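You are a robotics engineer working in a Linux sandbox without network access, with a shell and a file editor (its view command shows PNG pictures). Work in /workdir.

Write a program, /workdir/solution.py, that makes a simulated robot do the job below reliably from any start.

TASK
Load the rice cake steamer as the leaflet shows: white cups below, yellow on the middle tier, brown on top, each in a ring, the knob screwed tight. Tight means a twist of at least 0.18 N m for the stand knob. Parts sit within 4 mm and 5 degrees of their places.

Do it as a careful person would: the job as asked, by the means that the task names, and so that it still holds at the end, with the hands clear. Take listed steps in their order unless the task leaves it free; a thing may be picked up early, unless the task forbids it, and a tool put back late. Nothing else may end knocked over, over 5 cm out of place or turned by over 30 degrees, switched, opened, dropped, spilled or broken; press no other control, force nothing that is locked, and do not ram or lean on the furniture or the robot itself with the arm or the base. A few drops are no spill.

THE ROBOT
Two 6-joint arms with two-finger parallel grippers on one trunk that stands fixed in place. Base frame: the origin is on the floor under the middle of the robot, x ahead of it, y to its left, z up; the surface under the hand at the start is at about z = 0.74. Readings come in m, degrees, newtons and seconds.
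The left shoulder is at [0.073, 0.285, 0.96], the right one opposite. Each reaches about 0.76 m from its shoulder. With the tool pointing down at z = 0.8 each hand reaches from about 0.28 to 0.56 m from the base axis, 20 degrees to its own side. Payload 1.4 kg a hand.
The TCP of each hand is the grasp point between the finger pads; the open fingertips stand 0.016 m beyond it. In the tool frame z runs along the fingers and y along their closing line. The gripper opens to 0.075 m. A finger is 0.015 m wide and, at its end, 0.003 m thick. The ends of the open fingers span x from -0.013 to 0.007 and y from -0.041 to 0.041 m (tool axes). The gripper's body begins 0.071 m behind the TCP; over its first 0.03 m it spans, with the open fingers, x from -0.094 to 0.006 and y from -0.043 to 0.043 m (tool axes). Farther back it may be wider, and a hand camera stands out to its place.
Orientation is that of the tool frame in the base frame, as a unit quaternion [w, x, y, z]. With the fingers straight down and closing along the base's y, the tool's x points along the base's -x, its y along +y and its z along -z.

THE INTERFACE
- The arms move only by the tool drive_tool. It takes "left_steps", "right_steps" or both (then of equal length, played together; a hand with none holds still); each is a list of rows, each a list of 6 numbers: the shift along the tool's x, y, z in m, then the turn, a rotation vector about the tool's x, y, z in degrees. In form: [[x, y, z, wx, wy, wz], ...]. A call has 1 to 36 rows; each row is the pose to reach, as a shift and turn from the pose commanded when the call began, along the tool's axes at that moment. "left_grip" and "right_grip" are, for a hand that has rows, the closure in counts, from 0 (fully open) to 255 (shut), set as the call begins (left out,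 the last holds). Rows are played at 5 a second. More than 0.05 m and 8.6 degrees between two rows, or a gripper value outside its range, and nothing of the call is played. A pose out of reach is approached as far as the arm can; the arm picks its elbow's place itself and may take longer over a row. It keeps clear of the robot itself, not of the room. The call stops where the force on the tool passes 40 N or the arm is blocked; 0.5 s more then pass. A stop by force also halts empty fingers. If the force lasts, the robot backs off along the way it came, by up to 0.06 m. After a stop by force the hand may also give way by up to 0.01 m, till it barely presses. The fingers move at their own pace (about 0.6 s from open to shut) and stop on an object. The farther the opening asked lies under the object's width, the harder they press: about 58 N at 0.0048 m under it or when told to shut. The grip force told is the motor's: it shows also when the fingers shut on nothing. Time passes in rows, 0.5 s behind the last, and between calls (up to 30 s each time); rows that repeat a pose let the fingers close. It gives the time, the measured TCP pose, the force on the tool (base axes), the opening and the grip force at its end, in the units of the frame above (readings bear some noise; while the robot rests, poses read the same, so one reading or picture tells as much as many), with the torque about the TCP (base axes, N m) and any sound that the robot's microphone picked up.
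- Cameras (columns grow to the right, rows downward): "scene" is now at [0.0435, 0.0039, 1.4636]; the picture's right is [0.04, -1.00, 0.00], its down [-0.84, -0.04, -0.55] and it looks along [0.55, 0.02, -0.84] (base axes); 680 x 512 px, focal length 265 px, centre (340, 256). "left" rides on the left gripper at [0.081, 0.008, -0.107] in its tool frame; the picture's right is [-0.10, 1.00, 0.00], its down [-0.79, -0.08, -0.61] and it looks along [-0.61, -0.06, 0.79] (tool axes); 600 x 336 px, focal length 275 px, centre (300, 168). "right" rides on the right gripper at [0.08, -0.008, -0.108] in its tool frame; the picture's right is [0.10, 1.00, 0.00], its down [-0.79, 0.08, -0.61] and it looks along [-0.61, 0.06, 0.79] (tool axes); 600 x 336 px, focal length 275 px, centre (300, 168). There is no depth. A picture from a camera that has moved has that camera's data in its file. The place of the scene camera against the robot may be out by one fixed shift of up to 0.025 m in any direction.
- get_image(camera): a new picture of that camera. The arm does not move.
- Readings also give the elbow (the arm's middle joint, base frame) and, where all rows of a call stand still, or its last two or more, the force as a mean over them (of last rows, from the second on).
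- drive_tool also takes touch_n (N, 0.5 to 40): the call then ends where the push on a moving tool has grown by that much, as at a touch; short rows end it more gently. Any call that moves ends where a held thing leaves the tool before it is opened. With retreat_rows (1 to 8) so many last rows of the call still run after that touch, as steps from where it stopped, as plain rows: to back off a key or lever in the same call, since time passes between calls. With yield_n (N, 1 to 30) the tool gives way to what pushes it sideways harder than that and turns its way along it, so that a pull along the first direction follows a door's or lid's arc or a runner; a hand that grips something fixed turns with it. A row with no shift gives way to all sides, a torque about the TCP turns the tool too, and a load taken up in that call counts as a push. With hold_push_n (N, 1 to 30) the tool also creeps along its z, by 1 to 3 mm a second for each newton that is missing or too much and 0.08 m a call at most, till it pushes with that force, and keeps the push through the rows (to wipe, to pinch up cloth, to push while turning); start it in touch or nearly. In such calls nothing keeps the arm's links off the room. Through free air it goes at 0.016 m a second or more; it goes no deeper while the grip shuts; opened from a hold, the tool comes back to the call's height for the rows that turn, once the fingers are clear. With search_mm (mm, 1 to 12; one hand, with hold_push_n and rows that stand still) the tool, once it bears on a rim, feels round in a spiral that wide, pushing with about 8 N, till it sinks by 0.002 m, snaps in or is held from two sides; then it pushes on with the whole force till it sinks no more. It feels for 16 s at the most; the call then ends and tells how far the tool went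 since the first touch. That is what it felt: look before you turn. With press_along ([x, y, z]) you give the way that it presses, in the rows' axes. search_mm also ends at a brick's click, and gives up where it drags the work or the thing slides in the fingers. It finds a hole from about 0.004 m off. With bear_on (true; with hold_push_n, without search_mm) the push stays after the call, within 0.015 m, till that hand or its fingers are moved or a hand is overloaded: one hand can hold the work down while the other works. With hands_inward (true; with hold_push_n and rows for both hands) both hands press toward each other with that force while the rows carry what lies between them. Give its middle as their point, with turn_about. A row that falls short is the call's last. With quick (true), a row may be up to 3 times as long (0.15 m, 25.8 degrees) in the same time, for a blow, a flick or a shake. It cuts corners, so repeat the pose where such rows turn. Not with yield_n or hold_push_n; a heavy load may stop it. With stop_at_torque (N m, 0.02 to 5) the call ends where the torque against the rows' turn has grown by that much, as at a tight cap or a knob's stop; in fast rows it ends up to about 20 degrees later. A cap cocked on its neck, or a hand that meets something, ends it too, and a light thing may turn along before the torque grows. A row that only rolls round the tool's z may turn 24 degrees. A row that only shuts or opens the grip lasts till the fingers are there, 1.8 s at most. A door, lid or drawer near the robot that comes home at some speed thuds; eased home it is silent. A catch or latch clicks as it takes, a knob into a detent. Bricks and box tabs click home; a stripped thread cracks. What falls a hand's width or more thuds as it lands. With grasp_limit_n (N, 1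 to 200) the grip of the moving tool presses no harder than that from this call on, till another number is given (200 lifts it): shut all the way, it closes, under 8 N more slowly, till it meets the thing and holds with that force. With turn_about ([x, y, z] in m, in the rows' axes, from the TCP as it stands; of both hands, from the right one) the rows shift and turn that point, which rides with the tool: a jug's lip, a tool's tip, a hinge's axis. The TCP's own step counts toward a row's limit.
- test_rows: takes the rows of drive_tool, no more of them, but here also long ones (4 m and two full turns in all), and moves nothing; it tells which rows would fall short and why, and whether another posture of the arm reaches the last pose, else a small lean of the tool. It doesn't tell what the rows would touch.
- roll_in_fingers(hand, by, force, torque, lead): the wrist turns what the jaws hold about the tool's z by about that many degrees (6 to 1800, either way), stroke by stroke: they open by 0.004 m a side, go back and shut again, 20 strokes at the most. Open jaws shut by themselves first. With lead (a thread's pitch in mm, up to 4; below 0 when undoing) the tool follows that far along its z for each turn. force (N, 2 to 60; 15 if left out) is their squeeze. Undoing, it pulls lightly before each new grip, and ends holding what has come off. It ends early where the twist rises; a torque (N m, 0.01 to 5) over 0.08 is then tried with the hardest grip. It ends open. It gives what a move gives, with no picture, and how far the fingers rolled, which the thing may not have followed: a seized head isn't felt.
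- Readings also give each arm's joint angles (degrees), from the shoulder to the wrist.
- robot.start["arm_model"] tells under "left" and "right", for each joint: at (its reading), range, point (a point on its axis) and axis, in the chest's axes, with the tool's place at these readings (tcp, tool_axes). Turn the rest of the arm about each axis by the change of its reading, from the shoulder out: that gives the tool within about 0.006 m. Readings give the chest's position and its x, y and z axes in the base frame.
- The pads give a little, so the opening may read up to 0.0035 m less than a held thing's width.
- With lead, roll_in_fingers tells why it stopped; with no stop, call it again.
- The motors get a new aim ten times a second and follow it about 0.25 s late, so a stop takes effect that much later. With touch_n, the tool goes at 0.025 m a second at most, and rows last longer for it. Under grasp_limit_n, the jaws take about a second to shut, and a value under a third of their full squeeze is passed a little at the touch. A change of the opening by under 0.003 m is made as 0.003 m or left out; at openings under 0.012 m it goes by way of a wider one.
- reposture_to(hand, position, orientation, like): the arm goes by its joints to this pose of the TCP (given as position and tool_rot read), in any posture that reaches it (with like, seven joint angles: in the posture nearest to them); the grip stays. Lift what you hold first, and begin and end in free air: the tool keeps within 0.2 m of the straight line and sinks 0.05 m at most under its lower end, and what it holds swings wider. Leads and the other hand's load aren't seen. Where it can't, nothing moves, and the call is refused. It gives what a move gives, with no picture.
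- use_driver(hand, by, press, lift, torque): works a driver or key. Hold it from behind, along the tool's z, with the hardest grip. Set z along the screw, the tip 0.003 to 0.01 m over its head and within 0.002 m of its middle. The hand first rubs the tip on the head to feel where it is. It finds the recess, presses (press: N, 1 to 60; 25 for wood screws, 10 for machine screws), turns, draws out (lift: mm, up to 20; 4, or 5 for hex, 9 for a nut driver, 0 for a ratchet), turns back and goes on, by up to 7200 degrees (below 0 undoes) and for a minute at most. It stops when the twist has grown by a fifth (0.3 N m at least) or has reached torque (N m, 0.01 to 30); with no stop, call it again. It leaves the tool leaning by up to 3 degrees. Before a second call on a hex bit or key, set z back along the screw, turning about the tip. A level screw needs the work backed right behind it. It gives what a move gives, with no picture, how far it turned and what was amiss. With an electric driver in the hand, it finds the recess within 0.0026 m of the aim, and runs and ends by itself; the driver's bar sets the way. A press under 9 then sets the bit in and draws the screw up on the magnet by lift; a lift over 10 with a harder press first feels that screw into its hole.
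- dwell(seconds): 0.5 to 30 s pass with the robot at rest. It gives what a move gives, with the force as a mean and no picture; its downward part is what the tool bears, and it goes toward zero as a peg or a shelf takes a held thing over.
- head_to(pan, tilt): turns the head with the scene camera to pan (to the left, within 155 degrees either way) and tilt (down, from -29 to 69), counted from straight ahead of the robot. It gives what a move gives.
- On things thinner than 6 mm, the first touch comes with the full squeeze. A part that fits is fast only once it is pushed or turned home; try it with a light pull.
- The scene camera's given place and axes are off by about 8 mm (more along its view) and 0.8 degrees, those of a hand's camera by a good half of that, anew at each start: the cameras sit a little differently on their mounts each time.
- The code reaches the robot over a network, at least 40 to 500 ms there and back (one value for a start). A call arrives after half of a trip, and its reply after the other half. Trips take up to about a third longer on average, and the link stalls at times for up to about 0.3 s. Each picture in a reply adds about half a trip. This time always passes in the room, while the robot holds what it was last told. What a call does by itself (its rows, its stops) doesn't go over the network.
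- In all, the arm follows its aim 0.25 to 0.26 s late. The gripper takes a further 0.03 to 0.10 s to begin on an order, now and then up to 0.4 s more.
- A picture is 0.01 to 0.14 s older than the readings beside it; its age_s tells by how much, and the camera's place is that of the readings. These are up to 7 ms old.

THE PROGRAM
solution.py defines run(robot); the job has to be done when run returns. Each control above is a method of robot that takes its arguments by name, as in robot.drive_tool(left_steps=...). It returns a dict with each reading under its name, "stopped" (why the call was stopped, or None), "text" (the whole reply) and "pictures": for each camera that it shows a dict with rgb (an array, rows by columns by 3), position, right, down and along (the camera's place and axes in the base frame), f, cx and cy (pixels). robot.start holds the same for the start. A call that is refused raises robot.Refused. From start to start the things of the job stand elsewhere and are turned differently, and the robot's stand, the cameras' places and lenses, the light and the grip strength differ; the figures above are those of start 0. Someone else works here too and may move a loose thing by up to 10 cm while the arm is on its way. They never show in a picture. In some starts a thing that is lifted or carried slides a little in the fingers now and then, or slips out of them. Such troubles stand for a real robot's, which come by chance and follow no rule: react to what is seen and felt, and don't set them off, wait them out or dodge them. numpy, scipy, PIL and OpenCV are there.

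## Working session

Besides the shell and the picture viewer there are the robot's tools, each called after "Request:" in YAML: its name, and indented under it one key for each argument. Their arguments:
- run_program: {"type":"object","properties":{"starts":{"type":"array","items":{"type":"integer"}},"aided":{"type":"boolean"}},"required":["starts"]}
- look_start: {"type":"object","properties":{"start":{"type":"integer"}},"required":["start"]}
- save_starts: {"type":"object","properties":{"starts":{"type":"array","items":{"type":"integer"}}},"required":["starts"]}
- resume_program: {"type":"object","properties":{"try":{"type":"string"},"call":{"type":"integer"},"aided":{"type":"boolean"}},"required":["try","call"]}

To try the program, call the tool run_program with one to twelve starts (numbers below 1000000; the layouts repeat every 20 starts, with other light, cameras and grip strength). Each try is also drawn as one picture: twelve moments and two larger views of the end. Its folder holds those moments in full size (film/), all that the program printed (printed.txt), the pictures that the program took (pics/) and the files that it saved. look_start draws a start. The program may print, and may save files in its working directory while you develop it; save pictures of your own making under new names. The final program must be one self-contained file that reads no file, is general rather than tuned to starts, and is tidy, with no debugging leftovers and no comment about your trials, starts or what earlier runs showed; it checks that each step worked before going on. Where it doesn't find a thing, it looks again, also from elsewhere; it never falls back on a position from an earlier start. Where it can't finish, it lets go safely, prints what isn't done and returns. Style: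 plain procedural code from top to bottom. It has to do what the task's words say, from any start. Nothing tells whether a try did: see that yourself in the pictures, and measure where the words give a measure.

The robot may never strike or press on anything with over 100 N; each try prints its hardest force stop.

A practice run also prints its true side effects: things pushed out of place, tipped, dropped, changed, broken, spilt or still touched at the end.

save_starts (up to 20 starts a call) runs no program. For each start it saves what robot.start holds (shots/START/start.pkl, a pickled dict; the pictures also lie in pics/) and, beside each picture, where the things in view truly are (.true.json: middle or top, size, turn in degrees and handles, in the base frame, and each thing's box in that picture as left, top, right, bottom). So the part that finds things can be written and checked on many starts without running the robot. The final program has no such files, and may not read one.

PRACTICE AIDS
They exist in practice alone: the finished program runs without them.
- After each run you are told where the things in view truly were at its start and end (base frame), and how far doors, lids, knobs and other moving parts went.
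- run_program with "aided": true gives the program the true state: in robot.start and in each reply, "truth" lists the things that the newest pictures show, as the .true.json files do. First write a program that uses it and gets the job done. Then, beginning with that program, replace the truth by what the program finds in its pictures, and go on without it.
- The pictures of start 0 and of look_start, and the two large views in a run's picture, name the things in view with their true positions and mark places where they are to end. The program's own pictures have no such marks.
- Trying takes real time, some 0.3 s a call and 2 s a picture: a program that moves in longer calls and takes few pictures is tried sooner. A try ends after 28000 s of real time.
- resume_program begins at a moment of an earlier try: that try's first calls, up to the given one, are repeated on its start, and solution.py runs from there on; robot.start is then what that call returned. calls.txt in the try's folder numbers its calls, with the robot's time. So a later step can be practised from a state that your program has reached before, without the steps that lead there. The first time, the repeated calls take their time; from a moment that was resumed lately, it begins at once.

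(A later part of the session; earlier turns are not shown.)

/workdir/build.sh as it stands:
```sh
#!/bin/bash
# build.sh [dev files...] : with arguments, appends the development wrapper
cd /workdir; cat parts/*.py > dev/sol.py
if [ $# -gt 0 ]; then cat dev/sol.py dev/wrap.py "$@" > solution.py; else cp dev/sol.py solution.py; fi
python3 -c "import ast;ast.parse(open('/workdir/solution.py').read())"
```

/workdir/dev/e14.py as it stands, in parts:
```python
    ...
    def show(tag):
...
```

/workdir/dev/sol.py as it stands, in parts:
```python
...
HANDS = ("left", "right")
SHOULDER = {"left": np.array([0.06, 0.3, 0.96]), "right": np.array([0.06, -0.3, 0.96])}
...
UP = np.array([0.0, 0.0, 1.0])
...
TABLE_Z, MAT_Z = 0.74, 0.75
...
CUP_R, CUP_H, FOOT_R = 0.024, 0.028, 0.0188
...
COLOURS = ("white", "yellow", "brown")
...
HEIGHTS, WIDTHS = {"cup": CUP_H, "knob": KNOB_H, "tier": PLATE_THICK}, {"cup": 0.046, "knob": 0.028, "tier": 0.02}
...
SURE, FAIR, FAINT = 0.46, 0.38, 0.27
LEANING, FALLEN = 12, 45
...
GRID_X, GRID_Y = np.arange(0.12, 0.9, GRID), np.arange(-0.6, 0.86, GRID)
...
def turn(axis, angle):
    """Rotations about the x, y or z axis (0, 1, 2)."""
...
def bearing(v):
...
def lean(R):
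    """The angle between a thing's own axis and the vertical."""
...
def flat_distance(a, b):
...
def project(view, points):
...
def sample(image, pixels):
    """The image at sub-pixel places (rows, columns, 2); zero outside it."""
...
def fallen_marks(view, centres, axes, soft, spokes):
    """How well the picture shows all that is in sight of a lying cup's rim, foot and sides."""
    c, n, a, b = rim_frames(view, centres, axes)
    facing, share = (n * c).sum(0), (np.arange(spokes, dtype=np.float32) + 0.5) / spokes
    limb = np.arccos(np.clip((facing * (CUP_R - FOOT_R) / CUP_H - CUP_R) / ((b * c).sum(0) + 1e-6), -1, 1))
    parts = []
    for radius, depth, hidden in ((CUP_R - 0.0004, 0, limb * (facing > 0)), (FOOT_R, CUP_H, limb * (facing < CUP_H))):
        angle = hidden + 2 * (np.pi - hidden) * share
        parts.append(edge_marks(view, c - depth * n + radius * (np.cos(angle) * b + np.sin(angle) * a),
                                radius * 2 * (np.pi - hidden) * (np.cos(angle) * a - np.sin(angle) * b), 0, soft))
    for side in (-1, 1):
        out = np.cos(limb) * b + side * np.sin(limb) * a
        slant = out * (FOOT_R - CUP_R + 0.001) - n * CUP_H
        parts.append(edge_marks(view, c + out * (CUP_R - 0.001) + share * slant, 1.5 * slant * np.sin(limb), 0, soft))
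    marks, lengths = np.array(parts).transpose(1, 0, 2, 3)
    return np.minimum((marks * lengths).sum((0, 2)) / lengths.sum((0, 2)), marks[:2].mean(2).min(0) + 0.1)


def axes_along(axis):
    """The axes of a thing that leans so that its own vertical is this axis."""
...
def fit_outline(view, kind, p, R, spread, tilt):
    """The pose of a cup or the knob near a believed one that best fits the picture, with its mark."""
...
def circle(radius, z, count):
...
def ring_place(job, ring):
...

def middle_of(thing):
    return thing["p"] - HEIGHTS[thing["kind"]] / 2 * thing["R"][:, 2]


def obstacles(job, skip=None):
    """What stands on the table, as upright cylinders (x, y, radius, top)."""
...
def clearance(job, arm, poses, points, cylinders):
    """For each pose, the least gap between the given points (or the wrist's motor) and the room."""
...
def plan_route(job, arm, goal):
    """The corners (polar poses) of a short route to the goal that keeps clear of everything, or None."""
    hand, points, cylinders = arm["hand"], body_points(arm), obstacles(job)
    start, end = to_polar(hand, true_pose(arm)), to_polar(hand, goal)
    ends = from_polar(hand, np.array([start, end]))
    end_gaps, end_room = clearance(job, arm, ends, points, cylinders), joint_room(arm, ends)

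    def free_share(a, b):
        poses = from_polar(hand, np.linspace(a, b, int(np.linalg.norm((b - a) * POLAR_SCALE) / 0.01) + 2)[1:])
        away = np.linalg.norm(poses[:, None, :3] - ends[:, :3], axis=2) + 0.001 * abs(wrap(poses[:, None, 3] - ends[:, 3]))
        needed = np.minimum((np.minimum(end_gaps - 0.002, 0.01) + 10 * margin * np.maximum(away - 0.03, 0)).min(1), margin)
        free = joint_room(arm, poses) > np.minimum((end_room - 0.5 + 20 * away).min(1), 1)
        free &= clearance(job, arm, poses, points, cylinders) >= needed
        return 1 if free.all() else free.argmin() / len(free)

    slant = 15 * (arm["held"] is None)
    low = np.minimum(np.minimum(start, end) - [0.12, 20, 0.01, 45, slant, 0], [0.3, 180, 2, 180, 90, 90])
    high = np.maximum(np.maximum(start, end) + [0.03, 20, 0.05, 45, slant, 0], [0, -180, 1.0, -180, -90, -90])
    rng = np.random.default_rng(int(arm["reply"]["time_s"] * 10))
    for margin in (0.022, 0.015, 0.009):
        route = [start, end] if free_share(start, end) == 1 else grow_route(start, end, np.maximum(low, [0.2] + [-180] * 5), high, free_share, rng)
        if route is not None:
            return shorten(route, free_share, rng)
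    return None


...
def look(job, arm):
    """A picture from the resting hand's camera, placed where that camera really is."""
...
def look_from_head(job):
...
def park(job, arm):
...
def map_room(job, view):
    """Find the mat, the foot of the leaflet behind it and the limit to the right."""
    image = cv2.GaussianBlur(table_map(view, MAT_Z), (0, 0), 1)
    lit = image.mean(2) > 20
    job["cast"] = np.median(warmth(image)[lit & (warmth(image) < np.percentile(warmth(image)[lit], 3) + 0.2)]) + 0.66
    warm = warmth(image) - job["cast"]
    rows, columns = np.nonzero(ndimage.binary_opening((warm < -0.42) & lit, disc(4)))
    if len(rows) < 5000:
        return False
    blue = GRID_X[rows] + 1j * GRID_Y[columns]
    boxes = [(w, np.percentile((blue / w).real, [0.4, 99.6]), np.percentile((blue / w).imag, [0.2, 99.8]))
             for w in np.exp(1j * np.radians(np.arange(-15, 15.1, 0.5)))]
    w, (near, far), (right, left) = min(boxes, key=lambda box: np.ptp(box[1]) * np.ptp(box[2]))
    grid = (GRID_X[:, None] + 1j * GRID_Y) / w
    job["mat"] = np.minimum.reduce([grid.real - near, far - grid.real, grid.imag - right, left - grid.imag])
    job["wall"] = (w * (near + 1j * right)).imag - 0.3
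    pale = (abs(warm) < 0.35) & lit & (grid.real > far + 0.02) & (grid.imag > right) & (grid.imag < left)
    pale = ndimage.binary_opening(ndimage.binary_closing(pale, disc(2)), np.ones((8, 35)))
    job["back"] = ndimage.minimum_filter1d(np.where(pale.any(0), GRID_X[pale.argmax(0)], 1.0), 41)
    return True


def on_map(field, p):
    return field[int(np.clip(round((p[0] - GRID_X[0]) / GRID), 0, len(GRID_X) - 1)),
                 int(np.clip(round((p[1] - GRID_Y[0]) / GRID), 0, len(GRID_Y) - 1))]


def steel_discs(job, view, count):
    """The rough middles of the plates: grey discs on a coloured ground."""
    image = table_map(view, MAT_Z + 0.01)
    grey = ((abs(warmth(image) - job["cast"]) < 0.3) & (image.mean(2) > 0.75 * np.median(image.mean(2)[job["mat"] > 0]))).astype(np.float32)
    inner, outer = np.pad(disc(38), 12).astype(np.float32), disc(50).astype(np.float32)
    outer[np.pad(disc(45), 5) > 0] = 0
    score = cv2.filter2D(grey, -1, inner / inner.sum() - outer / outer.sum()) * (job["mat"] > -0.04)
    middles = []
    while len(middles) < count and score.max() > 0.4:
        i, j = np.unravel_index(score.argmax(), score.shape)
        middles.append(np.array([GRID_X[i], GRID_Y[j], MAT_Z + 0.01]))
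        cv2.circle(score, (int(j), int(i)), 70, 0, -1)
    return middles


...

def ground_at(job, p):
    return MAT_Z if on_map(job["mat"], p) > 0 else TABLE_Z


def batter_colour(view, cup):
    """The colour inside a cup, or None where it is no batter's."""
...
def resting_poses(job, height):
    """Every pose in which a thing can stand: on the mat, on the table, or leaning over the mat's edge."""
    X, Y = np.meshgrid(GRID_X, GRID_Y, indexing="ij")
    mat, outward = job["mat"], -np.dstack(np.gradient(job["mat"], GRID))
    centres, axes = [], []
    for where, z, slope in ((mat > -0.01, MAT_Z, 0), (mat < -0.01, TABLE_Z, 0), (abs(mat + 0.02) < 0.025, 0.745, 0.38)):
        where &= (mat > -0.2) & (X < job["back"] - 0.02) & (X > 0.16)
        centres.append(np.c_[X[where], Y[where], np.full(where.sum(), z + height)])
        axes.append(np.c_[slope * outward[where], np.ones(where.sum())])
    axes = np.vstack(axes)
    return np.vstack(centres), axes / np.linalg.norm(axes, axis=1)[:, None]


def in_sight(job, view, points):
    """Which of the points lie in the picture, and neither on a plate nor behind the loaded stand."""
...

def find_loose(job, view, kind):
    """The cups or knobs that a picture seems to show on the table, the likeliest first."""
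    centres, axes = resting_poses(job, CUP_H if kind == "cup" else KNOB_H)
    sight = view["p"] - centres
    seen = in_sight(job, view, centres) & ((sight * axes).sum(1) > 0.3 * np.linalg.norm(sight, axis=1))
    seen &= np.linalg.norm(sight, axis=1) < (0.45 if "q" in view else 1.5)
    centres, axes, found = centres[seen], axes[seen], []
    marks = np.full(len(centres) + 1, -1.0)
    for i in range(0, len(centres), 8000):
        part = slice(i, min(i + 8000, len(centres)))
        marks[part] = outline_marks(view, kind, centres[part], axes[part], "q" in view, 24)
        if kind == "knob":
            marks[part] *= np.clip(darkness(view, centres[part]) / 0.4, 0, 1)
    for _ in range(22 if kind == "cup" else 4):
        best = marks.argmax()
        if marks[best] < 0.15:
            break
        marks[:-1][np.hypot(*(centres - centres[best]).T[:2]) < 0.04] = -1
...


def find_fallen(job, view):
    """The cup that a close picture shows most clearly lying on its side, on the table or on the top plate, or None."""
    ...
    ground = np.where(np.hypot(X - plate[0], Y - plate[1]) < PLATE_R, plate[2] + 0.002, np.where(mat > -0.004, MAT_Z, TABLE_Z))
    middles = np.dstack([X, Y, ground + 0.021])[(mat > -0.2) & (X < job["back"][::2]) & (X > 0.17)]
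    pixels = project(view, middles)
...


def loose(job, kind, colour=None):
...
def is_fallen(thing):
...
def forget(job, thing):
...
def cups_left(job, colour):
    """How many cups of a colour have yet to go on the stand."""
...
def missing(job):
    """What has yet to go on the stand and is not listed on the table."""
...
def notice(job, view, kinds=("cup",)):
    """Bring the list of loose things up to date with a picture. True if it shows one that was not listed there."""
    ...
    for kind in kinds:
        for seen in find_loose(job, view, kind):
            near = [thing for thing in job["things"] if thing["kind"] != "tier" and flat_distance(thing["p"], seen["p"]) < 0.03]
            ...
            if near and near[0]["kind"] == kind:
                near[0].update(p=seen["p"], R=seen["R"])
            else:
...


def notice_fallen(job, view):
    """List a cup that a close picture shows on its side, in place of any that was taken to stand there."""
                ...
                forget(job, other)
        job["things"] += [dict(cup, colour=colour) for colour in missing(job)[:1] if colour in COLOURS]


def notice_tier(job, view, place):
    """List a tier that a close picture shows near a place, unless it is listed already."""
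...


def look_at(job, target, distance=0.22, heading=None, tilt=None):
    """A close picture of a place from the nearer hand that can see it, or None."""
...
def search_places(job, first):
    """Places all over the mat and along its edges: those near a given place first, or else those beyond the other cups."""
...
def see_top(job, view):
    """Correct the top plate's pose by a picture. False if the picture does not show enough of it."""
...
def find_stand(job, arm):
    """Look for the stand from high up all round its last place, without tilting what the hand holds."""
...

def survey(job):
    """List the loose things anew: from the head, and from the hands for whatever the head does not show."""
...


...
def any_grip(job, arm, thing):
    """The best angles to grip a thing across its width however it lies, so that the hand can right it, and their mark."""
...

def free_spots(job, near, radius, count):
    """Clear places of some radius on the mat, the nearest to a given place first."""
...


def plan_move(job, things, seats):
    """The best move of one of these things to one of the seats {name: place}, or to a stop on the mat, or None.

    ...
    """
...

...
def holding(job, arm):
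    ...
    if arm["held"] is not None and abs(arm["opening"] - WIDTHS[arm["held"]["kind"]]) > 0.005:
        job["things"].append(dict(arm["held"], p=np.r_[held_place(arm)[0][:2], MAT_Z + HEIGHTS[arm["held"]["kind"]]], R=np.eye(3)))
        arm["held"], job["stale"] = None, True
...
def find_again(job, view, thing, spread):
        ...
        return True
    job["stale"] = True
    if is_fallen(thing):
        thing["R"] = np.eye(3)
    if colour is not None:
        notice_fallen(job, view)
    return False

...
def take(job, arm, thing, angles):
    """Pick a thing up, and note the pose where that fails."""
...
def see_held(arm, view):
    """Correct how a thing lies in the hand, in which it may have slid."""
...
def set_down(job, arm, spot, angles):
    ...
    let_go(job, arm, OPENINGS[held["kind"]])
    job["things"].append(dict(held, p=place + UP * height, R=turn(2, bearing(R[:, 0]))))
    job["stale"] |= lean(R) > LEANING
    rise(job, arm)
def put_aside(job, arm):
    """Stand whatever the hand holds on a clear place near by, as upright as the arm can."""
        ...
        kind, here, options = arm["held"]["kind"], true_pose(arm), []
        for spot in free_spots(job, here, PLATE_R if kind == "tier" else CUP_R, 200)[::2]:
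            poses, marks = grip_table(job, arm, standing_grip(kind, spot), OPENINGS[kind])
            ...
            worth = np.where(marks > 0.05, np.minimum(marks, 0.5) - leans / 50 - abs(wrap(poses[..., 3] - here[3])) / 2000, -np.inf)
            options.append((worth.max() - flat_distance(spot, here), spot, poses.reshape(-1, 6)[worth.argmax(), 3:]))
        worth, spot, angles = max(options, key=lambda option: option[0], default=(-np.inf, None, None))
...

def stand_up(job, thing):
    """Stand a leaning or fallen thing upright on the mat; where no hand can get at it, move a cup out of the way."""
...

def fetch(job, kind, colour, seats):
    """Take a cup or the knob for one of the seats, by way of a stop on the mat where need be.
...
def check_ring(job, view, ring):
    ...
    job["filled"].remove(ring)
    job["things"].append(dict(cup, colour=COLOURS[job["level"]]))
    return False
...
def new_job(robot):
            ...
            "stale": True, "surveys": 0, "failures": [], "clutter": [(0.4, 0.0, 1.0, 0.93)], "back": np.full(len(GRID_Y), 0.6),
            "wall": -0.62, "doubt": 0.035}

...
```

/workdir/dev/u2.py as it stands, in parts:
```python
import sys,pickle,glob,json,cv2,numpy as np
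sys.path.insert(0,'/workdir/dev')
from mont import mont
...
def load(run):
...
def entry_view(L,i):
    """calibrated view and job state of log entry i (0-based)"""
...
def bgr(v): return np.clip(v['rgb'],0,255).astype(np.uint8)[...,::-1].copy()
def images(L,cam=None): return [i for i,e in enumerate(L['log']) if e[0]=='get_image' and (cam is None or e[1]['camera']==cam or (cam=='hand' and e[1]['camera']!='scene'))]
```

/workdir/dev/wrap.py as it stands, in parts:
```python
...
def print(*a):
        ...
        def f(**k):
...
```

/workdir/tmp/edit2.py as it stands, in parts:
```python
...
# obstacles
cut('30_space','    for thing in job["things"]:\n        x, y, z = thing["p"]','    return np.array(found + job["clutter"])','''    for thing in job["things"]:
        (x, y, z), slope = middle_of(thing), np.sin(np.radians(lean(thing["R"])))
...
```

View /workdir/tmp/a.png

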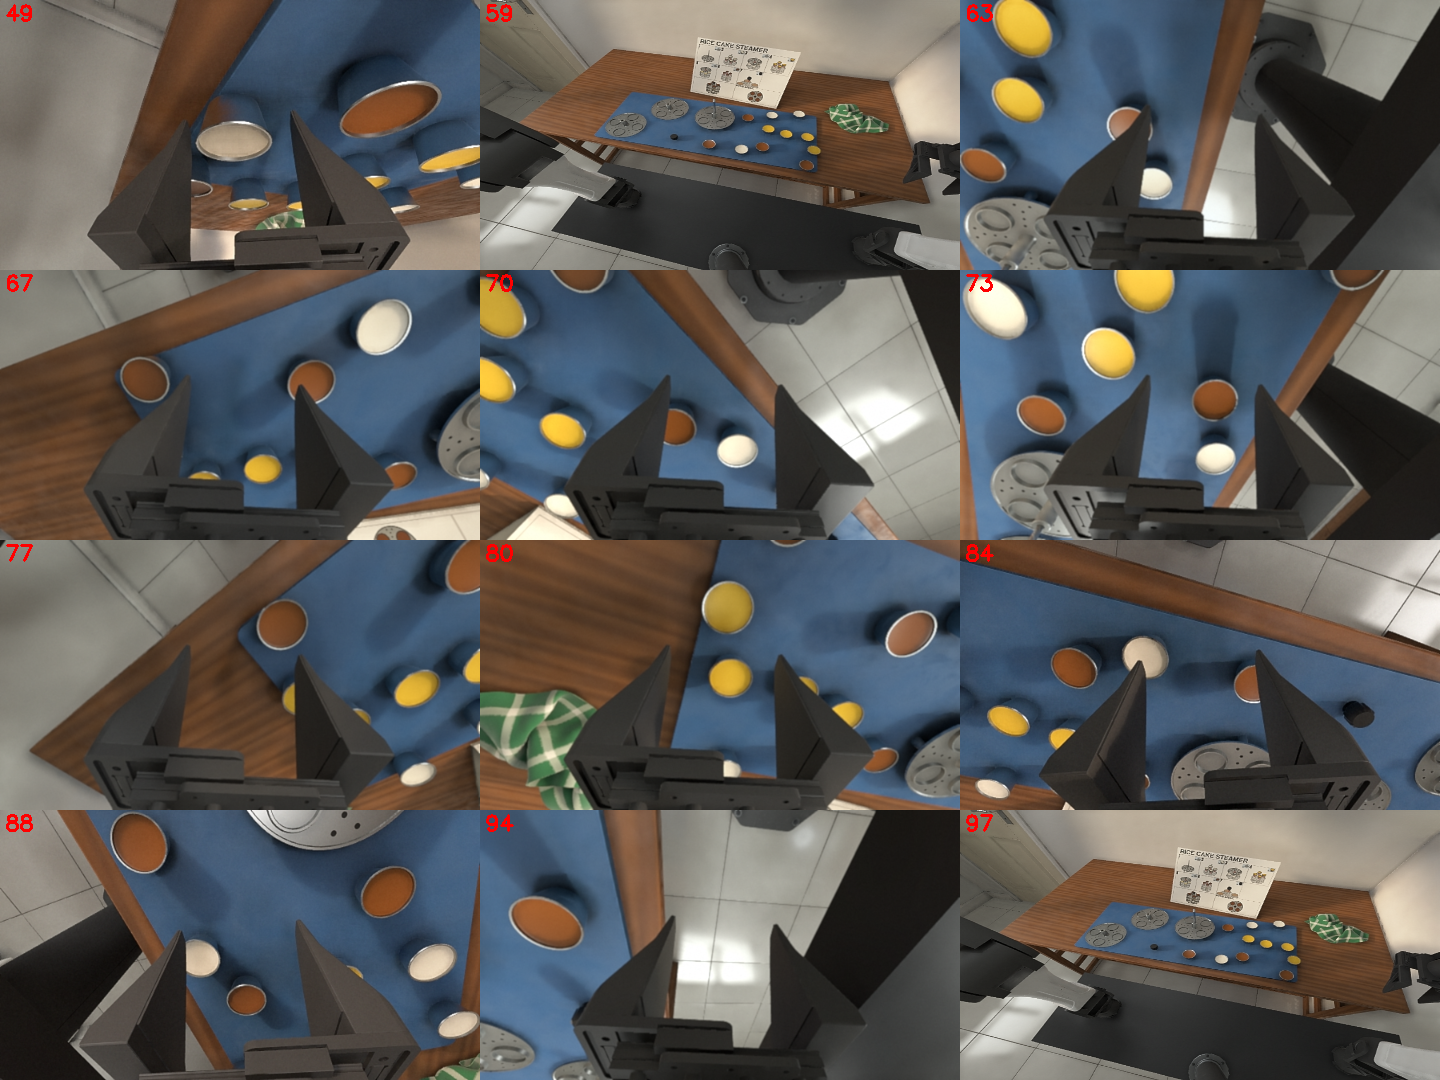

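```bash
cd /workdir; F='trim True\|sink\|see_top True\|straight True\|see_again.*True\|check_ring True\|notice fresh'; for s in 65 63 66; do echo == $s; grep -v "$F" runs/033_start$s/debug.txt | sed -n '3,$p' | cut -c1-150; done
```

```text
== 65
cal True
 STEP fill_rings t=76 call 40
  [66] survey True n=15 missing [] (16.5s)
  [66] plan_move left white [0.403 0.018 0.78 ] take [-39.   5.] leave [88.  5.] ring 1 (0.5s)
drop 79 [('[0.611, -0.145, 0.76]', 23)]
  [79] take FAILED (1.8s)
  [90] survey True n=15 missing [] (9.2s)
  [90] plan_move left white [0.425 0.002 0.778] take [-39.   5.] leave [88.  5.] ring 1 (0.6s)
  [110] plan_move left white [ 0.33  -0.15   0.778] take [-164.   -5.] leave [-95.  -5.] ring 2 (0.4s)
drop 125 [('[0.317, -0.184, 0.771]', 79), ('[0.611, -0.145, 0.76]', 23)]
  [125] take FAILED (2.3s)
  [143] find_fallen 0.49 [ 0.317 -0.183  0.77 ] dir -86 lean 78 (1.2s)
  [180] find_fallen 0.53 [ 0.317 -0.183  0.769] dir -82 lean 77 (1.2s)
  [183] find_fallen 0.56 [ 0.315 -0.182  0.772] dir -84 lean 76 (1.4s)
  [202] find_fallen 0.41 [ 0.237 -0.143  0.758] dir -0 lean 69 (1.5s)
  [202] survey True n=14 missing [] (59.3s)
  [202] any_grip left [ 0.317 -0.196  0.775] lean 76 -> [-88.  39.   8.] -0.03 (0.0s)
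  [202] any_grip right [ 0.317 -0.196  0.775] lean 76 -> [-77. -20.  13.] 0.05 (0.0s)
  [207] take FAILED (1.7s)
  [213] survey True n=14 missing [] (6.0s)
  [213] any_grip left [ 0.317 -0.2    0.775] lean 77 -> [-86.  23.  13.] -0.04 (0.0s)
  [213] any_grip right [ 0.317 -0.2    0.775] lean 77 -> [-78. -16.  12.] -0.02 (0.0s)
  [213] any_grip left [ 0.362 -0.221  0.778] lean 0 -> [-48.  30.  -0.] 0.71 (0.0s)
  [213] any_grip right [ 0.362 -0.221  0.778] lean 0 -> [-12.   5.  -0.] 0.97 (0.1s)
  [232] set_down [ 0.384 -0.216  0.75 ] [-15.   5.   0.] lean 1
  [237] survey True n=14 missing [] (5.4s)
  [237] any_grip left [ 0.317 -0.2    0.775] lean 77 -> [-86.  23.  13.] -0.02 (0.0s)
  [237] any_grip right [ 0.317 -0.2    0.775] lean 77 -> [-78. -16.  12.] 0.01 (0.0s)
  [242] take FAILED (1.5s)
  [248] survey True n=14 missing [] (5.6s)
  [248] any_grip left [ 0.318 -0.201  0.77 ] lean 77 -> [-80.  38.  -8.] -0.05 (0.0s)
  [248] any_grip right [ 0.318 -0.201  0.77 ] lean 77 -> [ 99. -28.   7.] -0.04 (0.0s)
  [248] any_grip left [ 0.378 -0.212  0.778] lean 0 -> [-24.  35.  -0.] 0.76 (0.0s)
  [248] any_grip right [ 0.378 -0.212  0.778] lean 0 -> [12.  5. -0.] 0.99 (0.1s)
  [267] set_down [ 0.384 -0.216  0.75 ] [15.  5.  0.] lean 1
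  [267] any_grip left [ 0.318 -0.201  0.77 ] lean 77 -> [-80.  38.  -8.] -0.02 (0.0s)
  [267] any_grip right [ 0.318 -0.201  0.77 ] lean 77 -> [104.  21. -12.] 0.01 (0.0s)
  [286] set_down [ 0.312 -0.192  0.75 ] [ 76. -25.  -0.] lean 34
  [292] survey True n=14 missing [] (5.6s)
  [292] plan_move right white [ 0.506 -0.148  0.778] take [19. 35.] leave [50. 35.] ring 2 (0.3s)
  [316] plan_move left white [ 0.306 -0.195  0.778] take [-64.  20.] leave [45. 20.] ring 0 (0.2s)
  [357] survey True n=12 missing [] (5.9s)
  [357] plan_move right white [ 0.518 -0.072  0.778] take [26. 15.] leave [43. 15.] ring None (0.3s)
  [374] set_down [0.408 0.024 0.75 ] [43. 15.  0.] lean 2
  [374] plan_move left white [0.406 0.023 0.778] take [-9.  5.] leave [-1.  5.] ring 3 (0.2s)
  [402] fill_rings True (143.0s)
filled True
== 63
cal True
 STEP fill_rings t=79 call 40
  [41] survey True n=15 missing [] (4.7s)
  [41] plan_move left white [ 0.374 -0.036  0.778] take [-47.  25.] leave [-22.  25.] ring 3 (0.4s)
drop 56 [('[0.346, -0.07, 0.771]', 79)]
  [56] take FAILED (1.5s)
  [63] find_fallen 0.46 [ 0.344 -0.069  0.77 ] dir -124 lean 79 (1.2s)
  [63] survey True n=15 missing [] (7.0s)
  [63] any_grip left [ 0.336 -0.08   0.773] lean 79 -> [-117.  -28.   11.] 0.46 (0.0s)
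  [63] any_grip right [ 0.336 -0.08   0.773] lean 79 -> [54. 34.  2.] 0.38 (0.0s)
  [83] set_down [ 0.36  -0.072  0.75 ] [-51.  40.   0.] lean 12
  [83] plan_move left white [ 0.357 -0.065  0.778] take [-51.  25.] leave [-22.  25.] ring 3 (0.4s)
  [111] plan_move right white [ 0.4   -0.25   0.778] take [16. 35.] leave [52. 35.] ring 2 (0.4s)
drop 127 []
  [127] take FAILED (1.4s)
  [129] survey True n=14 missing [] (4.5s)
  [129] plan_move right white [ 0.416 -0.254  0.778] take [-15.  35.] leave [37. 35.] ring 2 (0.3s)
  [132] see_again  False 0.16 [17.4  4.1  1. ] lean 3.4
  [132] take FAILED (2.1s)
  [134] survey True n=14 missing [] (4.0s)
  [134] plan_move right white [ 0.588 -0.171  0.778] take [14. 35.] leave [37. 35.] ring 2 (0.2s)
  [154] plan_move right white [ 0.373 -0.308  0.778] take [-9.  5.] leave [45.  5.] ring None (0.4s)
  [168] set_down [0.384 0.024 0.75 ] [45.  5.  0.] lean 2
  [168] plan_move left white [0.381 0.023 0.778] take [-41.  -5.] leave [86. -5.] ring 1 (0.3s)
  [198] check_ring None 0.61 [-1.4  0.7 -1.3] lean 0.8 (0.1s)
  [201] plan_move right white [ 0.589 -0.252  0.778] take [ 5. 15.] leave [45. 15.] ring None (0.3s)
  [218] set_down [0.384 0.024 0.75 ] [45. 15.  0.] lean 1
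  [218] plan_move left white [0.381 0.023 0.778] take [-26. -10.] leave [ 89. -10.] ring 0 (0.2s)
  [241] check_ring None 0.53 [-0.3 -1.6  0.9] lean 1.0 (0.1s)
  [247] fill_rings True (44.2s)
filled True
== 66
cal True
 STEP fill_rings t=74 call 40
  [41] survey True n=15 missing [] (4.8s)
  [41] plan_move left white [ 0.367 -0.103  0.778] take [-60.  25.] leave [-22.  25.] ring 3 (0.3s)
drop 56 [('[0.355, -0.131, 0.771]', 79)]
  [56] take FAILED (1.1s)
  [63] find_fallen 0.45 [ 0.355 -0.133  0.774] dir -107 lean 88 (1.3s)
  [63] survey True n=15 missing [] (7.7s)
  [63] any_grip left [ 0.351 -0.146  0.775] lean 88 -> [-108.    7.   11.] 0.06 (0.0s)
  [63] any_grip right [ 0.351 -0.146  0.775] lean 88 -> [ 78.  22. -12.] 0.08 (0.0s)
  [82] set_down [ 0.408 -0.12   0.75 ] [ 95. -30.  -0.] lean 28
  [85] survey True n=15 missing [] (4.5s)
  [85] plan_move left white [ 0.4   -0.114  0.778] take [-51.  25.] leave [-22.  25.] ring 3 (0.4s)
  [106] plan_move left white [0.344 0.147 0.778] take [-28.  25.] leave [23. 25.] ring 0 (0.3s)
drop 119 [('[0.333, 0.175, 0.771]', 79)]
  [119] take FAILED (1.4s)
  [126] find_fallen 0.55 [0.333 0.174 0.761] dir 94 lean 77 (1.2s)
  [126] survey True n=14 missing [] (7.6s)
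  [126] any_grip left [0.333 0.188 0.764] lean 77 -> [ 95. -27.   3.] 0.38 (0.0s)
  [126] any_grip right [0.333 0.188 0.764] lean 77 -> [94. 18. -4.] 0.09 (0.0s)
  [145] set_down [0.384 0.168 0.75 ] [-22.  40.   0.] lean 9
  [145] plan_move left white [0.379 0.171 0.778] take [-22.  25.] leave [23. 25.] ring 0 (0.2s)
  [158] see_top False [0. 0. 0.] -0.0
  [162] find_stand True (0.1s)
  [162] put_in_ring FAILED (0.7s)
  [167] set_down [0.432 0.144 0.75 ] [ 7. 25.  0.] lean 0
  [167] plan_move left white [0.429 0.149 0.778] take [-22.  25.] leave [23. 25.] ring 0 (0.3s)
  [192] plan_move left white [ 0.576 -0.018  0.778] take [-32.  35.] leave [-39.  35.] ring 1 (0.1s)
  [212] plan_move right white [ 0.579 -0.097  0.779] take [21. 20.] leave [ 6. 20.] ring None (0.1s)
  [230] set_down [0.48 0.   0.75] [ 6. 20.  0.] lean 0
  [230] plan_move left white [ 0.477 -0.001  0.778] take [-141.   -5.] leave [-115.   -5.] ring 2 (0.2s)
  [259] check_ring None 0.57 [-0.7 -0.4 -0.4] lean 3.9 (0.1s)
  [266] fill_rings True (48.1s)
filled True
```

```bash
cd /workdir; cat > tmp/edit3.py <<'E'
import sys; sys.path.insert(0,'/workdir/dev'); from ed import *
sub('25_rims','marks[:2].mean(2).min(0) + 0.1)','marks[0].mean(1) + 0.08)')
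sub('50_calib','''    job["wall"] = (w''','''    job["front"] = w, near
    job["wall"] = (w''')
sub('30_space','def middle_of(','''def from_front(job, points):
    """How far points lie behind the mat's front edge, which is close to the table's."""
    way, edge = job["front"]
    return ((points[..., 0] + 1j * points[..., 1]) / way).real - edge


def middle_of(''')
sub('90_run','"wall": -0.62,','"front": (1, 0.2), "wall": -0.62,')
sub('30_space','''    """The corners (polar poses) of a short route to the goal that keeps clear of everything, or None."""''',
'''    """The corners (polar poses) of a short route that keeps clear of everything, and a load well over the table; or None."""''')
sub('30_space','''        free &= clearance(job, arm, poses''','''        if arm["held"] is not None:
            free &= from_front(job, poses) > np.minimum((from_front(job, ends) - 0.015 + 0.3 * np.minimum(away, 0.2)).min(1), inward)
        free &= clearance(job, arm, poses''')
sub('30_space','for margin in (0.022, 0.015, 0.009):','for margin, inward in ((0.022, 0.1), (0.015, 0.07), (0.015, 0.03), (0.009, -1)):')
sub('55_find','where &= (mat > -0.2) & (X < job["back"] - 0.02) & (X > 0.16)','where &= on_table(job)')
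sub('55_find','[(mat > -0.2) & (X < job["back"][::2]) & (X > 0.17)]','[on_table(job)[::2, ::2]]')
sub('55_find','''def ground_at(job, p):
    return MAT_Z if on_map(job["mat"], p) > 0 else TABLE_Z
''','''def on_table(job):
    """The part of the grid where loose things can be."""
    grid = np.dstack(np.meshgrid(GRID_X, GRID_Y, indexing="ij"))
    return (job["mat"] > -0.25) & (grid[..., 0] < job["back"] - 0.02) & (from_front(job, grid) > -0.035)
''')
cut('50_calib','def on_map(','def steel_discs','')
cut('55_find','def find_loose','    marks = np.full(len(centres) + 1','''def table_poses(job, view, kind):
    """The resting poses of a cup or the knob that a picture could show."""
    centres, axes = resting_poses(job, HEIGHTS[kind])
    seen = in_sight(job, view, centres)
    return centres[seen], axes[seen]


def stand_poses(job):
    """Poses in which a cup may come to rest on the top plate, clear of the filled rings: upright or leaning."""
    g = np.arange(-0.09, 0.09, 0.003)
    places = job["top"]["p"] + np.array([(x, y, CUP_H) for x in g for y in g if 0.025 < np.hypot(x, y) < 0.09])
    for ring in job["filled"]:
        places = places[np.hypot(*(places - ring_place(job, ring)).T[:2]) > 0.03]
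    axes = np.vstack([UP, circle(0.3, 0.954, 8), circle(0.6, 0.8, 10)])
    return np.vstack([places + UP * (0.001 + 0.017 * np.hypot(*axis[:2])) for axis in axes]), np.repeat(axes, len(places), 0)


def find_loose(view, kind, centres, axes):
    """The cups or knobs that a picture seems to show in or near any of these poses, the likeliest first."""
    sight = view["p"] - centres
    seen = ((sight * axes).sum(1) > 0.3 * np.linalg.norm(sight, axis=1)) & (np.linalg.norm(sight, axis=1) < (0.45 if "q" in view else 1.5))
    centres, axes, found = centres[seen], axes[seen], []
''')
sub('55_find','for seen in find_loose(job, view, kind):','for seen in find_loose(view, kind, *table_poses(job, view, kind)):')
cut('55_find','def notice_fallen','def notice_tier','''def notice_stray(job, view):
    """List a cup that a close picture shows out of its ring on the stand, or on its side, in place of any listed there."""
    colour = COLOURS[job["level"]]
    strays = [cup for cup in find_loose(view, "cup", *stand_poses(job)) if cup["mark"] > SURE and cup["colour"] == colour
              and all(flat_distance(cup["p"], ring_place(job, ring)) > 0.025 for ring in job["filled"])]
    cup = strays[0] if strays else find_fallen(job, view)
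    if cup is not None:
        for other in loose(job, "cup"):
            if flat_distance(middle_of(other), middle_of(cup)) < 0.03:
                forget(job, other)
        job["things"] += [dict(cup, colour=colour, stray=True) for colour in missing(job)[:1] if colour in COLOURS]


''')
cut('55_find','def survey(job)',None,'''def keep_hidden(job, former):
    """List again what the head does not show, where there is no doubt about it. Gives the places of the rest."""
    unseen = [thing for thing in former if all(flat_distance(thing["p"], other["p"]) > 0.025 for other in job["things"])]
    for kind, colour, count in [("knob", None, 1)] + [("cup", colour, cups_left(job, colour)) for colour in COLOURS]:
        alike = [thing for thing in unseen if thing["kind"] == kind and thing.get("colour") == colour]
        if len(alike) + len(loose(job, kind, colour)) == count:
            job["things"] += [thing for thing in alike if not thing.get("lost")]
    unseen.sort(key=lambda thing: not thing.get("lost"))
    return [thing["p"] for thing in unseen if not any(thing is other for other in job["things"])]


def survey(job):
    """List the loose things anew: from the head, and from the hands for whatever the head does not show."""
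    for arm in job["arms"].values():
        park(job, arm)
    head = look_from_head(job)
    if job["surveys"] and not see_top(job, head):
        find_stand(job, job["arms"][min(HANDS, key=lambda hand: flat_distance(SHOULDER[hand], job["top"]["p"]))])
    discs = [p for p in steel_discs(job, head, 3) if flat_distance(p, job["top"]["p"]) > 0.13]
    former = job["things"]
    kept = [tier for tier in loose(job, "tier") if any(flat_distance(p, tier["p"]) < 0.02 for p in discs) and not tier.get("lost")]
    kept += [cup for cup in former if is_fallen(cup) and not cup.get("lost")]
    job.update(things=kept, stale=False, surveys=job["surveys"] + 1, clutter=[(0.4, 0.0, 1.0, MAT_Z + 0.05)])
    notice(job, head, ("cup", "knob"))
    likely = [p for p in discs * ("tier" in missing(job)) if all(flat_distance(p, tier["p"]) > 0.025 for tier in loose(job, "tier"))]
    likely += keep_hidden(job, former)
    for count, place in enumerate(likely + likely[:1] * 2 + search_places(job, likely), job["surveys"]):
        view = look_at(job, place, heading=(-60, 0, 60)[count % 3], tilt=-10) if missing(job) else None
        if view is not None:
            if "tier" in missing(job):
                notice_tier(job, view, place)
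            notice(job, view, ("cup", "knob"))
            if job["surveys"] > 1 and set(missing(job)) & set(COLOURS):
                notice_stray(job, view)
    job["clutter"] = []
    return not missing(job)


''')
sub('55_find','dict(cup, colour=colour, stray=True)','dict(cup, colour=colour)')
sub('55_find','near[0].update(p=seen["p"], R=seen["R"])','near[0].update(p=seen["p"], R=seen["R"], lost=False)')
sub('70_cups','''    job["stale"] = True
    if is_fallen(thing):
        thing["R"] = np.eye(3)
    if colour is not None:
        notice_fallen(job, view)
''','''    job["stale"] = thing["lost"] = True
    if colour is not None:
        notice_stray(job, view)
''')
sub('70_cups','''MAT_Z + HEIGHTS[arm["held"]["kind"]]], R=np.eye(3)))''','''MAT_Z + HEIGHTS[arm["held"]["kind"]]], R=np.eye(3), lost=True))''')
sub('70_cups','''R=turn(2, bearing(R[:, 0]))))
    job["stale"] |= lean(R) > LEANING''','''R=turn(2, bearing(R[:, 0])), lost=lean(R) > FALLEN))
    job["stale"] |= lean(R) > FALLEN''')
cut('60_plan','def free_spots','def plan_move','''def spot_cost(job, spot, near):
    """A place's distance from a given one, and more for lying close to the table's front edge."""
    return flat_distance(spot, near) + 2 * max(0.08 - from_front(job, spot), 0)


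def free_spots(job, near, radius, count):
    """Clear places of some radius on the mat, the nearest to a given place first."""
    X, Y = np.meshgrid(GRID_X[::12], GRID_Y[::12], indexing="ij")
    room = job["mat"][::12, ::12] - 0.012
    for x, y, size, _ in obstacles(job):
        room = np.minimum(room, np.hypot(X - x, Y - y) - size - 0.02)
    spots = np.c_[X[room > radius], Y[room > radius], np.full((room > radius).sum(), MAT_Z)]
    return sorted(spots, key=lambda spot: spot_cost(job, spot, near))[:count]


''')
sub('70_cups','worth.max() - flat_distance(spot, here)','worth.max() - spot_cost(job, spot, here)')
sub('70_cups','CUP_R, 200)[::2]:','CUP_R, 100):')
cut('70_cups','def stand_up','def fetch','''def best_hand(job, thing):
    """The arm that can best grip a thing however it lies, with the angles and their mark."""
    return max(((arm, *any_grip(job, arm, thing)) for arm in job["arms"].values()), key=lambda option: option[2])


def stand_up(job, thing):
    """Stand a leaning or fallen thing upright on the mat, or first move a cup that is in the way. False if neither can be done."""
    mover, (arm, angles, mark) = thing, best_hand(job, thing)
    neighbours = [cup for cup in loose(job, "cup") if cup is not thing and flat_distance(cup["p"], thing["p"]) < 0.13]
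    for cup in neighbours if mark < 0.08 else []:
        freed, move = best_hand(dict(job, things=[other for other in job["things"] if other is not cup]), thing)[2], best_hand(job, cup)
        if min(freed - 0.05, move[2]) > mark:
            mover, (arm, angles), mark = cup, move[:2], min(freed - 0.05, move[2])
    if mark > 0 and take(job, arm, mover, angles):
        see_held(arm, look(job, arm))
        job["clutter"] = [(*thing["p"][:2], 0.09, TABLE_Z)] * (mover is not thing)
        put_aside(job, arm)
        job["clutter"] = []
    return mark > 0


''')
sub('70_cups','''    job["things"].append(dict(cup, colour=COLOURS[job["level"]]))''','''    job["things"].append(dict(cup, colour=COLOURS[job["level"]]))''')
E
python3 tmp/edit3.py; ./build.sh; grep -n "on_map\|ground_at" parts/*; sed -i 's/^    n,k,r,st=L\[.log.\]\[i\];job=pickle.loads(st);/&job.setdefault("front",(1,GRID_X[(L["mat"]>0).any(1).argmax()]));job.setdefault("failures",[]);/' dev/u2.py; cd dev; python3 t41.py; cat > t43.py <<'E'
from u2 import *
L=load('033_start65');P=np.array([0.611,-0.145,0.76]);ims=[]
for i in images(L):
    if i<40 or i>202: continue
    v,job=entry_view(L,i);u=project(v,P);H,W=v['rgb'].shape[:2]
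    if not(10<u[0]<W-10 and 10<u[1]<H-10) or job['arms'].get(L['log'][i][1]['camera'],{}).get('held'): continue
    F=[f for f in find_loose(v,'cup',*table_poses(job,v,'cup')) if flat_distance(f['p'],P)<0.03]
    g=fit_outline(v,'cup',P+[0.005,0,0.013],axes_along(np.array([0.39,0,0.92])),0.004,8)
    print(i+1,'d %.2f'%np.linalg.norm(v['p']-P),u.round(),[('%.2f'%f['mark'],round(lean(f['R'])),f['colour']) for f in F],'direct %.2f %d'%(g['mark'],lean(g['R'])),g['p'].round(3),batter_colour(v,g))
    w=v['f']*0.05/np.linalg.norm(v['p']-P);s=80/w
    im=cv2.warpAffine(bgr(v),np.array([[s,0,80-s*u[0]],[0,s,80-s*u[1]]]),(160,160));cv2.putText(im,str(i+1),(2,14),0,0.5,(255,0,255),2);ims.append(im)
ims+=[ims[0]*0]*(-len(ims)%9)
cv2.imwrite('/workdir/tmp/a.png',np.vstack([np.hstack(ims[i:i+9]) for i in range(0,len(ims),9)]))
E
python3 t43.py
```

```text
41 d 0.90 [444. 235.] [('0.36', 16, 'brown')] direct 0.36 17 [ 0.617 -0.145  0.774] brown
44 d 0.25 [164.  76.] [('0.59', 21, 'brown')] direct 0.59 21 [ 0.616 -0.145  0.772] brown
47 d 0.30 [277. 150.] [('0.45', 21, 'brown')] direct 0.47 22 [ 0.619 -0.145  0.769] brown
51 d 0.34 [283. 245.] [('0.17', 0, 'white')] direct 0.37 21 [ 0.616 -0.145  0.772] brown
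56 d 0.39 [144. 183.] [] direct 0.47 22 [ 0.616 -0.145  0.771] None
61 d 0.32 [140. 207.] [('0.23', 22, 'white')] direct 0.24 23 [ 0.616 -0.147  0.772] white
66 d 0.41 [459. 286.] [] direct 0.25 38 [ 0.616 -0.154  0.773] white
69 d 0.39 [322. 291.] [] direct 0.43 22 [ 0.612 -0.146  0.772] white
73 d 0.38 [324. 323.] [] direct 0.44 16 [ 0.616 -0.146  0.768] white
82 d 0.90 [444. 235.] [('0.37', 16, 'brown')] direct 0.37 15 [ 0.617 -0.145  0.774] brown
85 d 0.23 [299.  79.] [('0.56', 22, 'brown')] direct 0.57 21 [ 0.616 -0.148  0.771] brown
93 d 0.37 [318. 271.] [] direct 0.54 27 [ 0.616 -0.145  0.773] white
96 d 0.35 [323. 318.] [] direct 0.45 16 [ 0.613 -0.146  0.772] white
129 d 0.90 [444. 235.] [('0.36', 16, 'brown')] direct 0.36 15 [ 0.617 -0.145  0.774] brown
132 d 0.23 [295.  81.] [] direct 0.57 21 [ 0.616 -0.147  0.773] brown
147 d 0.22 [293.  75.] [] direct 0.54 21 [ 0.616 -0.147  0.773] brown
157 d 0.29 [275. 150.] [('0.44', 20, 'brown')] direct 0.47 23 [ 0.619 -0.145  0.769] brown
160 d 0.29 [217. 122.] [] direct 0.42 29 [ 0.617 -0.145  0.774] white
163 d 0.34 [307. 246.] [('0.22', 1, 'brown')] direct 0.43 22 [ 0.616 -0.147  0.771] brown
172 d 0.45 [319. 184.] [] direct 0.32 24 [ 0.615 -0.145  0.772] None
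175 d 0.41 [470. 303.] [('0.18', 1, 'white')] direct 0.36 34 [ 0.617 -0.145  0.778] whiteTraceback (most recent call last):
  File "/workdir/dev/t41.py", line 7, in <module>
    v.pop('edges',None);t0=time.time();f=find_fallen(job,v)
                                         ~~~~~~~~~~~^^^^^^^
  File "/workdir/dev/sol.py", line 1134, in find_fallen
    middles = np.dstack([X, Y, ground + 0.021])[on_table(job)[::2, ::2]]
                                                ~~~~~~~~^^^^^
  File "/workdir/dev/sol.py", line 1043, in on_table
    return (job["mat"] > -0.25) & (grid[..., 0] < job["back"] - 0.02) & (from_front(job, grid) > -0.035)
                                                                         ~~~~~~~~~~^^^^^^^^^^^
  File "/workdir/dev/sol.py", line 505, in from_front
    way, edge = job["front"]
                ~~~^^^^^^^^^
KeyError: 'front'
```

View /workdir/tmp/a.png

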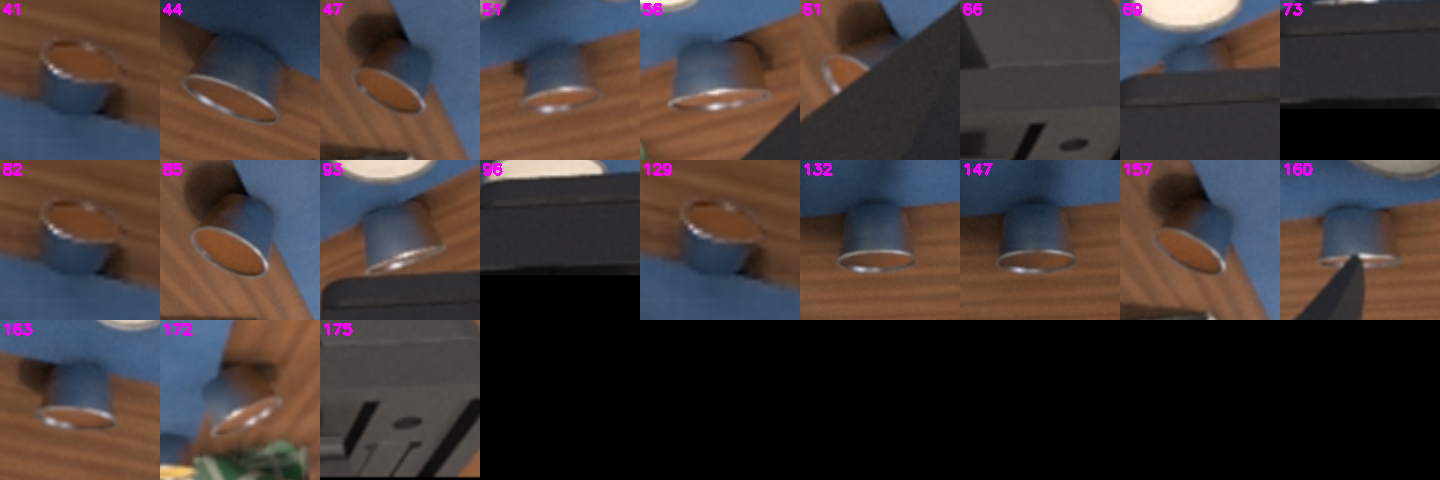

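```bash
cd /workdir; sed -i 's/> 0.3 \* np.linalg.norm(sight, axis=1))/> 0.2 * np.linalg.norm(sight, axis=1))/' parts/55_find.py; ./build.sh; cd dev; sed -i "s/    v.pop('edges',None);t0/    job['front']=(1,0.2);v.pop('edges',None);t0/" t41.py; python3 t41.py | cut -c1-70 | awk '{printf "%s | ", $0} END{print ""}'; cat > t44.py <<'E'
from u2 import *
rows=[];FP=[]
for run in ['033_start%d'%s for s in range(60,68)]:
  L=load(run)
  for i in images(L)[11::4]:
    v,job=entry_view(L,i);T=[t for t in L['log'][i][2]['truth'] if 'cup' in t['name']]
    if job['arms'].get(L['log'][i][1]['camera'],{}).get('held'): continue
    for f in find_loose(v,'cup',*table_poses(job,v,'cup')):
        if f['mark']<0.38: continue
        rgb=sample(v['rgb'],project(v,f['p']+circle(0.009,0,12)@f['R'].T)[None])[0]
        b=np.median(rgb.mean(1))/np.median(v['rgb'].mean(2))
        t=min(T,key=lambda t:flat_distance(t['centre'],f['p']),default=None)
        ok=t is not None and flat_distance(t['centre'],f['p'])<0.018 and f['colour'] in t['name'] and t['tilt']<40
        rows.append((ok,f['colour'],b,f['mark'],'q' in v))
        if not ok: print(run[-2:],i+1,'q' in v,f['colour'],'b %.2f mark %.2f lean %d'%(b,f['mark'],lean(f['R'])),f['p'].round(3),project(v,f['p']).round(),t and (t['name'][:6],t['centre'],t['tilt']) if t and flat_distance(t['centre'],f['p'])<0.04 else '')
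for c in COLOURS: print(c,np.percentile([r[2] for r in rows if r[0] and r[1]==c],[0,2,10,50,100]))
E
python3 t44.py
```

```text
026 93 [260.  62.] 0.21 0.43 l80 err 2 1.5s | 026 117 [169.  50.] 0.24 0.55 l78 err 6 1.7s | 026 197 [480. 113.] 0.27 0.57 l80 err 4 1.7s | 026 200 [332. 105.] 0.22 0.53 l77 err 5 1.6s | 026 219 [531.  81.] 0.28 0.55 l76 err 3 1.6s | 026 224 [333. 106.] 0.17 0.59 l78 err 6 1.4s | 026 230 [302.  99.] 0.23 0.47 l79 err 4 1.6s | 026 237 [540.  49.] 0.25 0.56 l78 err 5 1.4s | 026 456 [346. 147.] 0.25 0.52 l78 err 2 1.4s | 026 459 [288. 110.] 0.22 0.54 l78 err 4 1.6s | 026 676 [443. 106.] 0.13 0.52 l78 err 8 1.3s | 026 711 [226. 137.] 0.25 0.42 l79 err 3 1.7s | 026 745 [276. 145.] 0.24 0.54 l78 err 1 1.5s | 026 869 [517. 148.] 0.30 0.58 l77 err 3 1.6s | 026 1070 [232.  89.] 0.23 None 1.5s | _start48 148 [300. 107.] 0.23 0.48 l78 err 98 1.5s | _start41 362 [356.  57.] 0.26 0.51 l79 err 5 1.4s | _start41 393 [301.  51.] 0.25 None 1.3s | _start41 415 [303.  95.] 0.25 0.45 l76 err 6 1.3s | _start41 442 [308. 135.] 0.17 0.48 l76 err 6 1.6s | _start41 456 [335. 127.] 0.18 0.58 l77 err 6 1.6s | _start41 462 [302. 127.] 0.23 0.56 l78 err 3 1.6s | _start41 466 [143.  95.] 0.29 0.62 l79 err 3 1.3s | _start41 475 [273.  62.] 0.21 0.64 l78 err 3 1.3s | _start43 123 [469.  90.] 0.20 0.52 l78 err 3 1.2s | neg 235 0.42 l72 [ 0.498  -0.5108  0.7593] [ 67. 119.] | 58 | 
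60 98 True white b 1.27 mark 0.42 lean 0 [ 0.516 -0.234  0.778] [440. 223.] ('yellow', [0.517, -0.233, 0.764], 0)
60 237 True white b 1.69 mark 0.76 lean 0 [0.372 0.028 0.778] [ 53. 125.] ('brown ', [0.37, 0.029, 0.764], 0)
61 41 False white b 1.09 mark 0.38 lean 0 [0.7   0.058 0.778] [388. 188.] 
61 63 True white b 0.59 mark 0.42 lean 1 [ 0.397 -0.023  0.778] [212. 160.] ('brown ', [0.398, -0.025, 0.764], 0)
62 59 True white b 0.52 mark 0.47 lean 0 [ 0.469 -0.094  0.778] [368. 176.] ('brown ', [0.47, -0.093, 0.764], 0)
62 123 True white b 1.44 mark 0.52 lean 0 [ 0.209 -0.167  0.778] [405. 169.] ('brown ', [0.21, -0.167, 0.764], 0)
62 146 True white b 0.83 mark 0.42 lean 40 [ 0.502 -0.051  0.779] [204. 122.] 
63 117 True brown b 0.78 mark 0.52 lean 4 [ 0.424 -0.367  0.769] [91. 65.] ('brown ', [0.405, -0.36, 0.764], 0)
63 154 True white b 0.22 mark 0.49 lean 15 [0.404 0.32  0.776] [553. 179.] 
64 95 True white b 1.47 mark 0.45 lean 40 [0.555 0.029 0.772] [337. 231.] 
64 181 True yellow b 2.35 mark 0.40 lean 0 [ 0.535 -0.362  0.763] [501. 161.] 
64 204 True white b 1.11 mark 0.54 lean 35 [ 0.547 -0.039  0.778] [349. 220.] 
65 93 True white b 0.51 mark 0.55 lean 0 [ 0.426 -0.073  0.778] [225. 180.] ('yellow', [0.428, -0.075, 0.764], 0)
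65 157 True white b 2.04 mark 0.74 lean 1 [ 0.492 -0.257  0.778] [398.  37.] ('yellow', [0.491, -0.253, 0.764], 0)
65 157 True white b 2.17 mark 0.60 lean 0 [ 0.431 -0.086  0.778] [458. 174.] ('yellow', [0.428, -0.075, 0.764], 0)
65 188 True brown b 0.82 mark 0.40 lean 17 [0.59  0.142 0.773] [528. 268.] 
65 206 True yellow b 1.78 mark 0.62 lean 0 [ 0.594 -0.274  0.768] [532. 275.] ('yellow', [0.57, -0.265, 0.764], 0)
65 241 True yellow b 1.80 mark 0.59 lean 1 [ 0.596 -0.275  0.768] [542. 267.] ('yellow', [0.57, -0.265, 0.764], 0)
65 241 True white b 0.39 mark 0.46 lean 2 [ 0.381 -0.217  0.78 ] [379. 191.] ('brown ', [0.38, -0.215, 0.764], 0)
66 63 True white b 1.96 mark 0.74 lean 0 [ 0.389 -0.035  0.778] [255. 171.] ('brown ', [0.39, -0.034, 0.764], 0)
67 85 True white b 1.05 mark 0.56 lean 39 [ 0.326 -0.242  0.773] [344. 190.] 
white [1.084  1.2541 1.6147 2.0568 3.5619]
yellow [1.1086 1.145  1.2532 1.5754 2.3202]
brown [0.6109 0.612  0.6534 0.8604 1.51  ]
```

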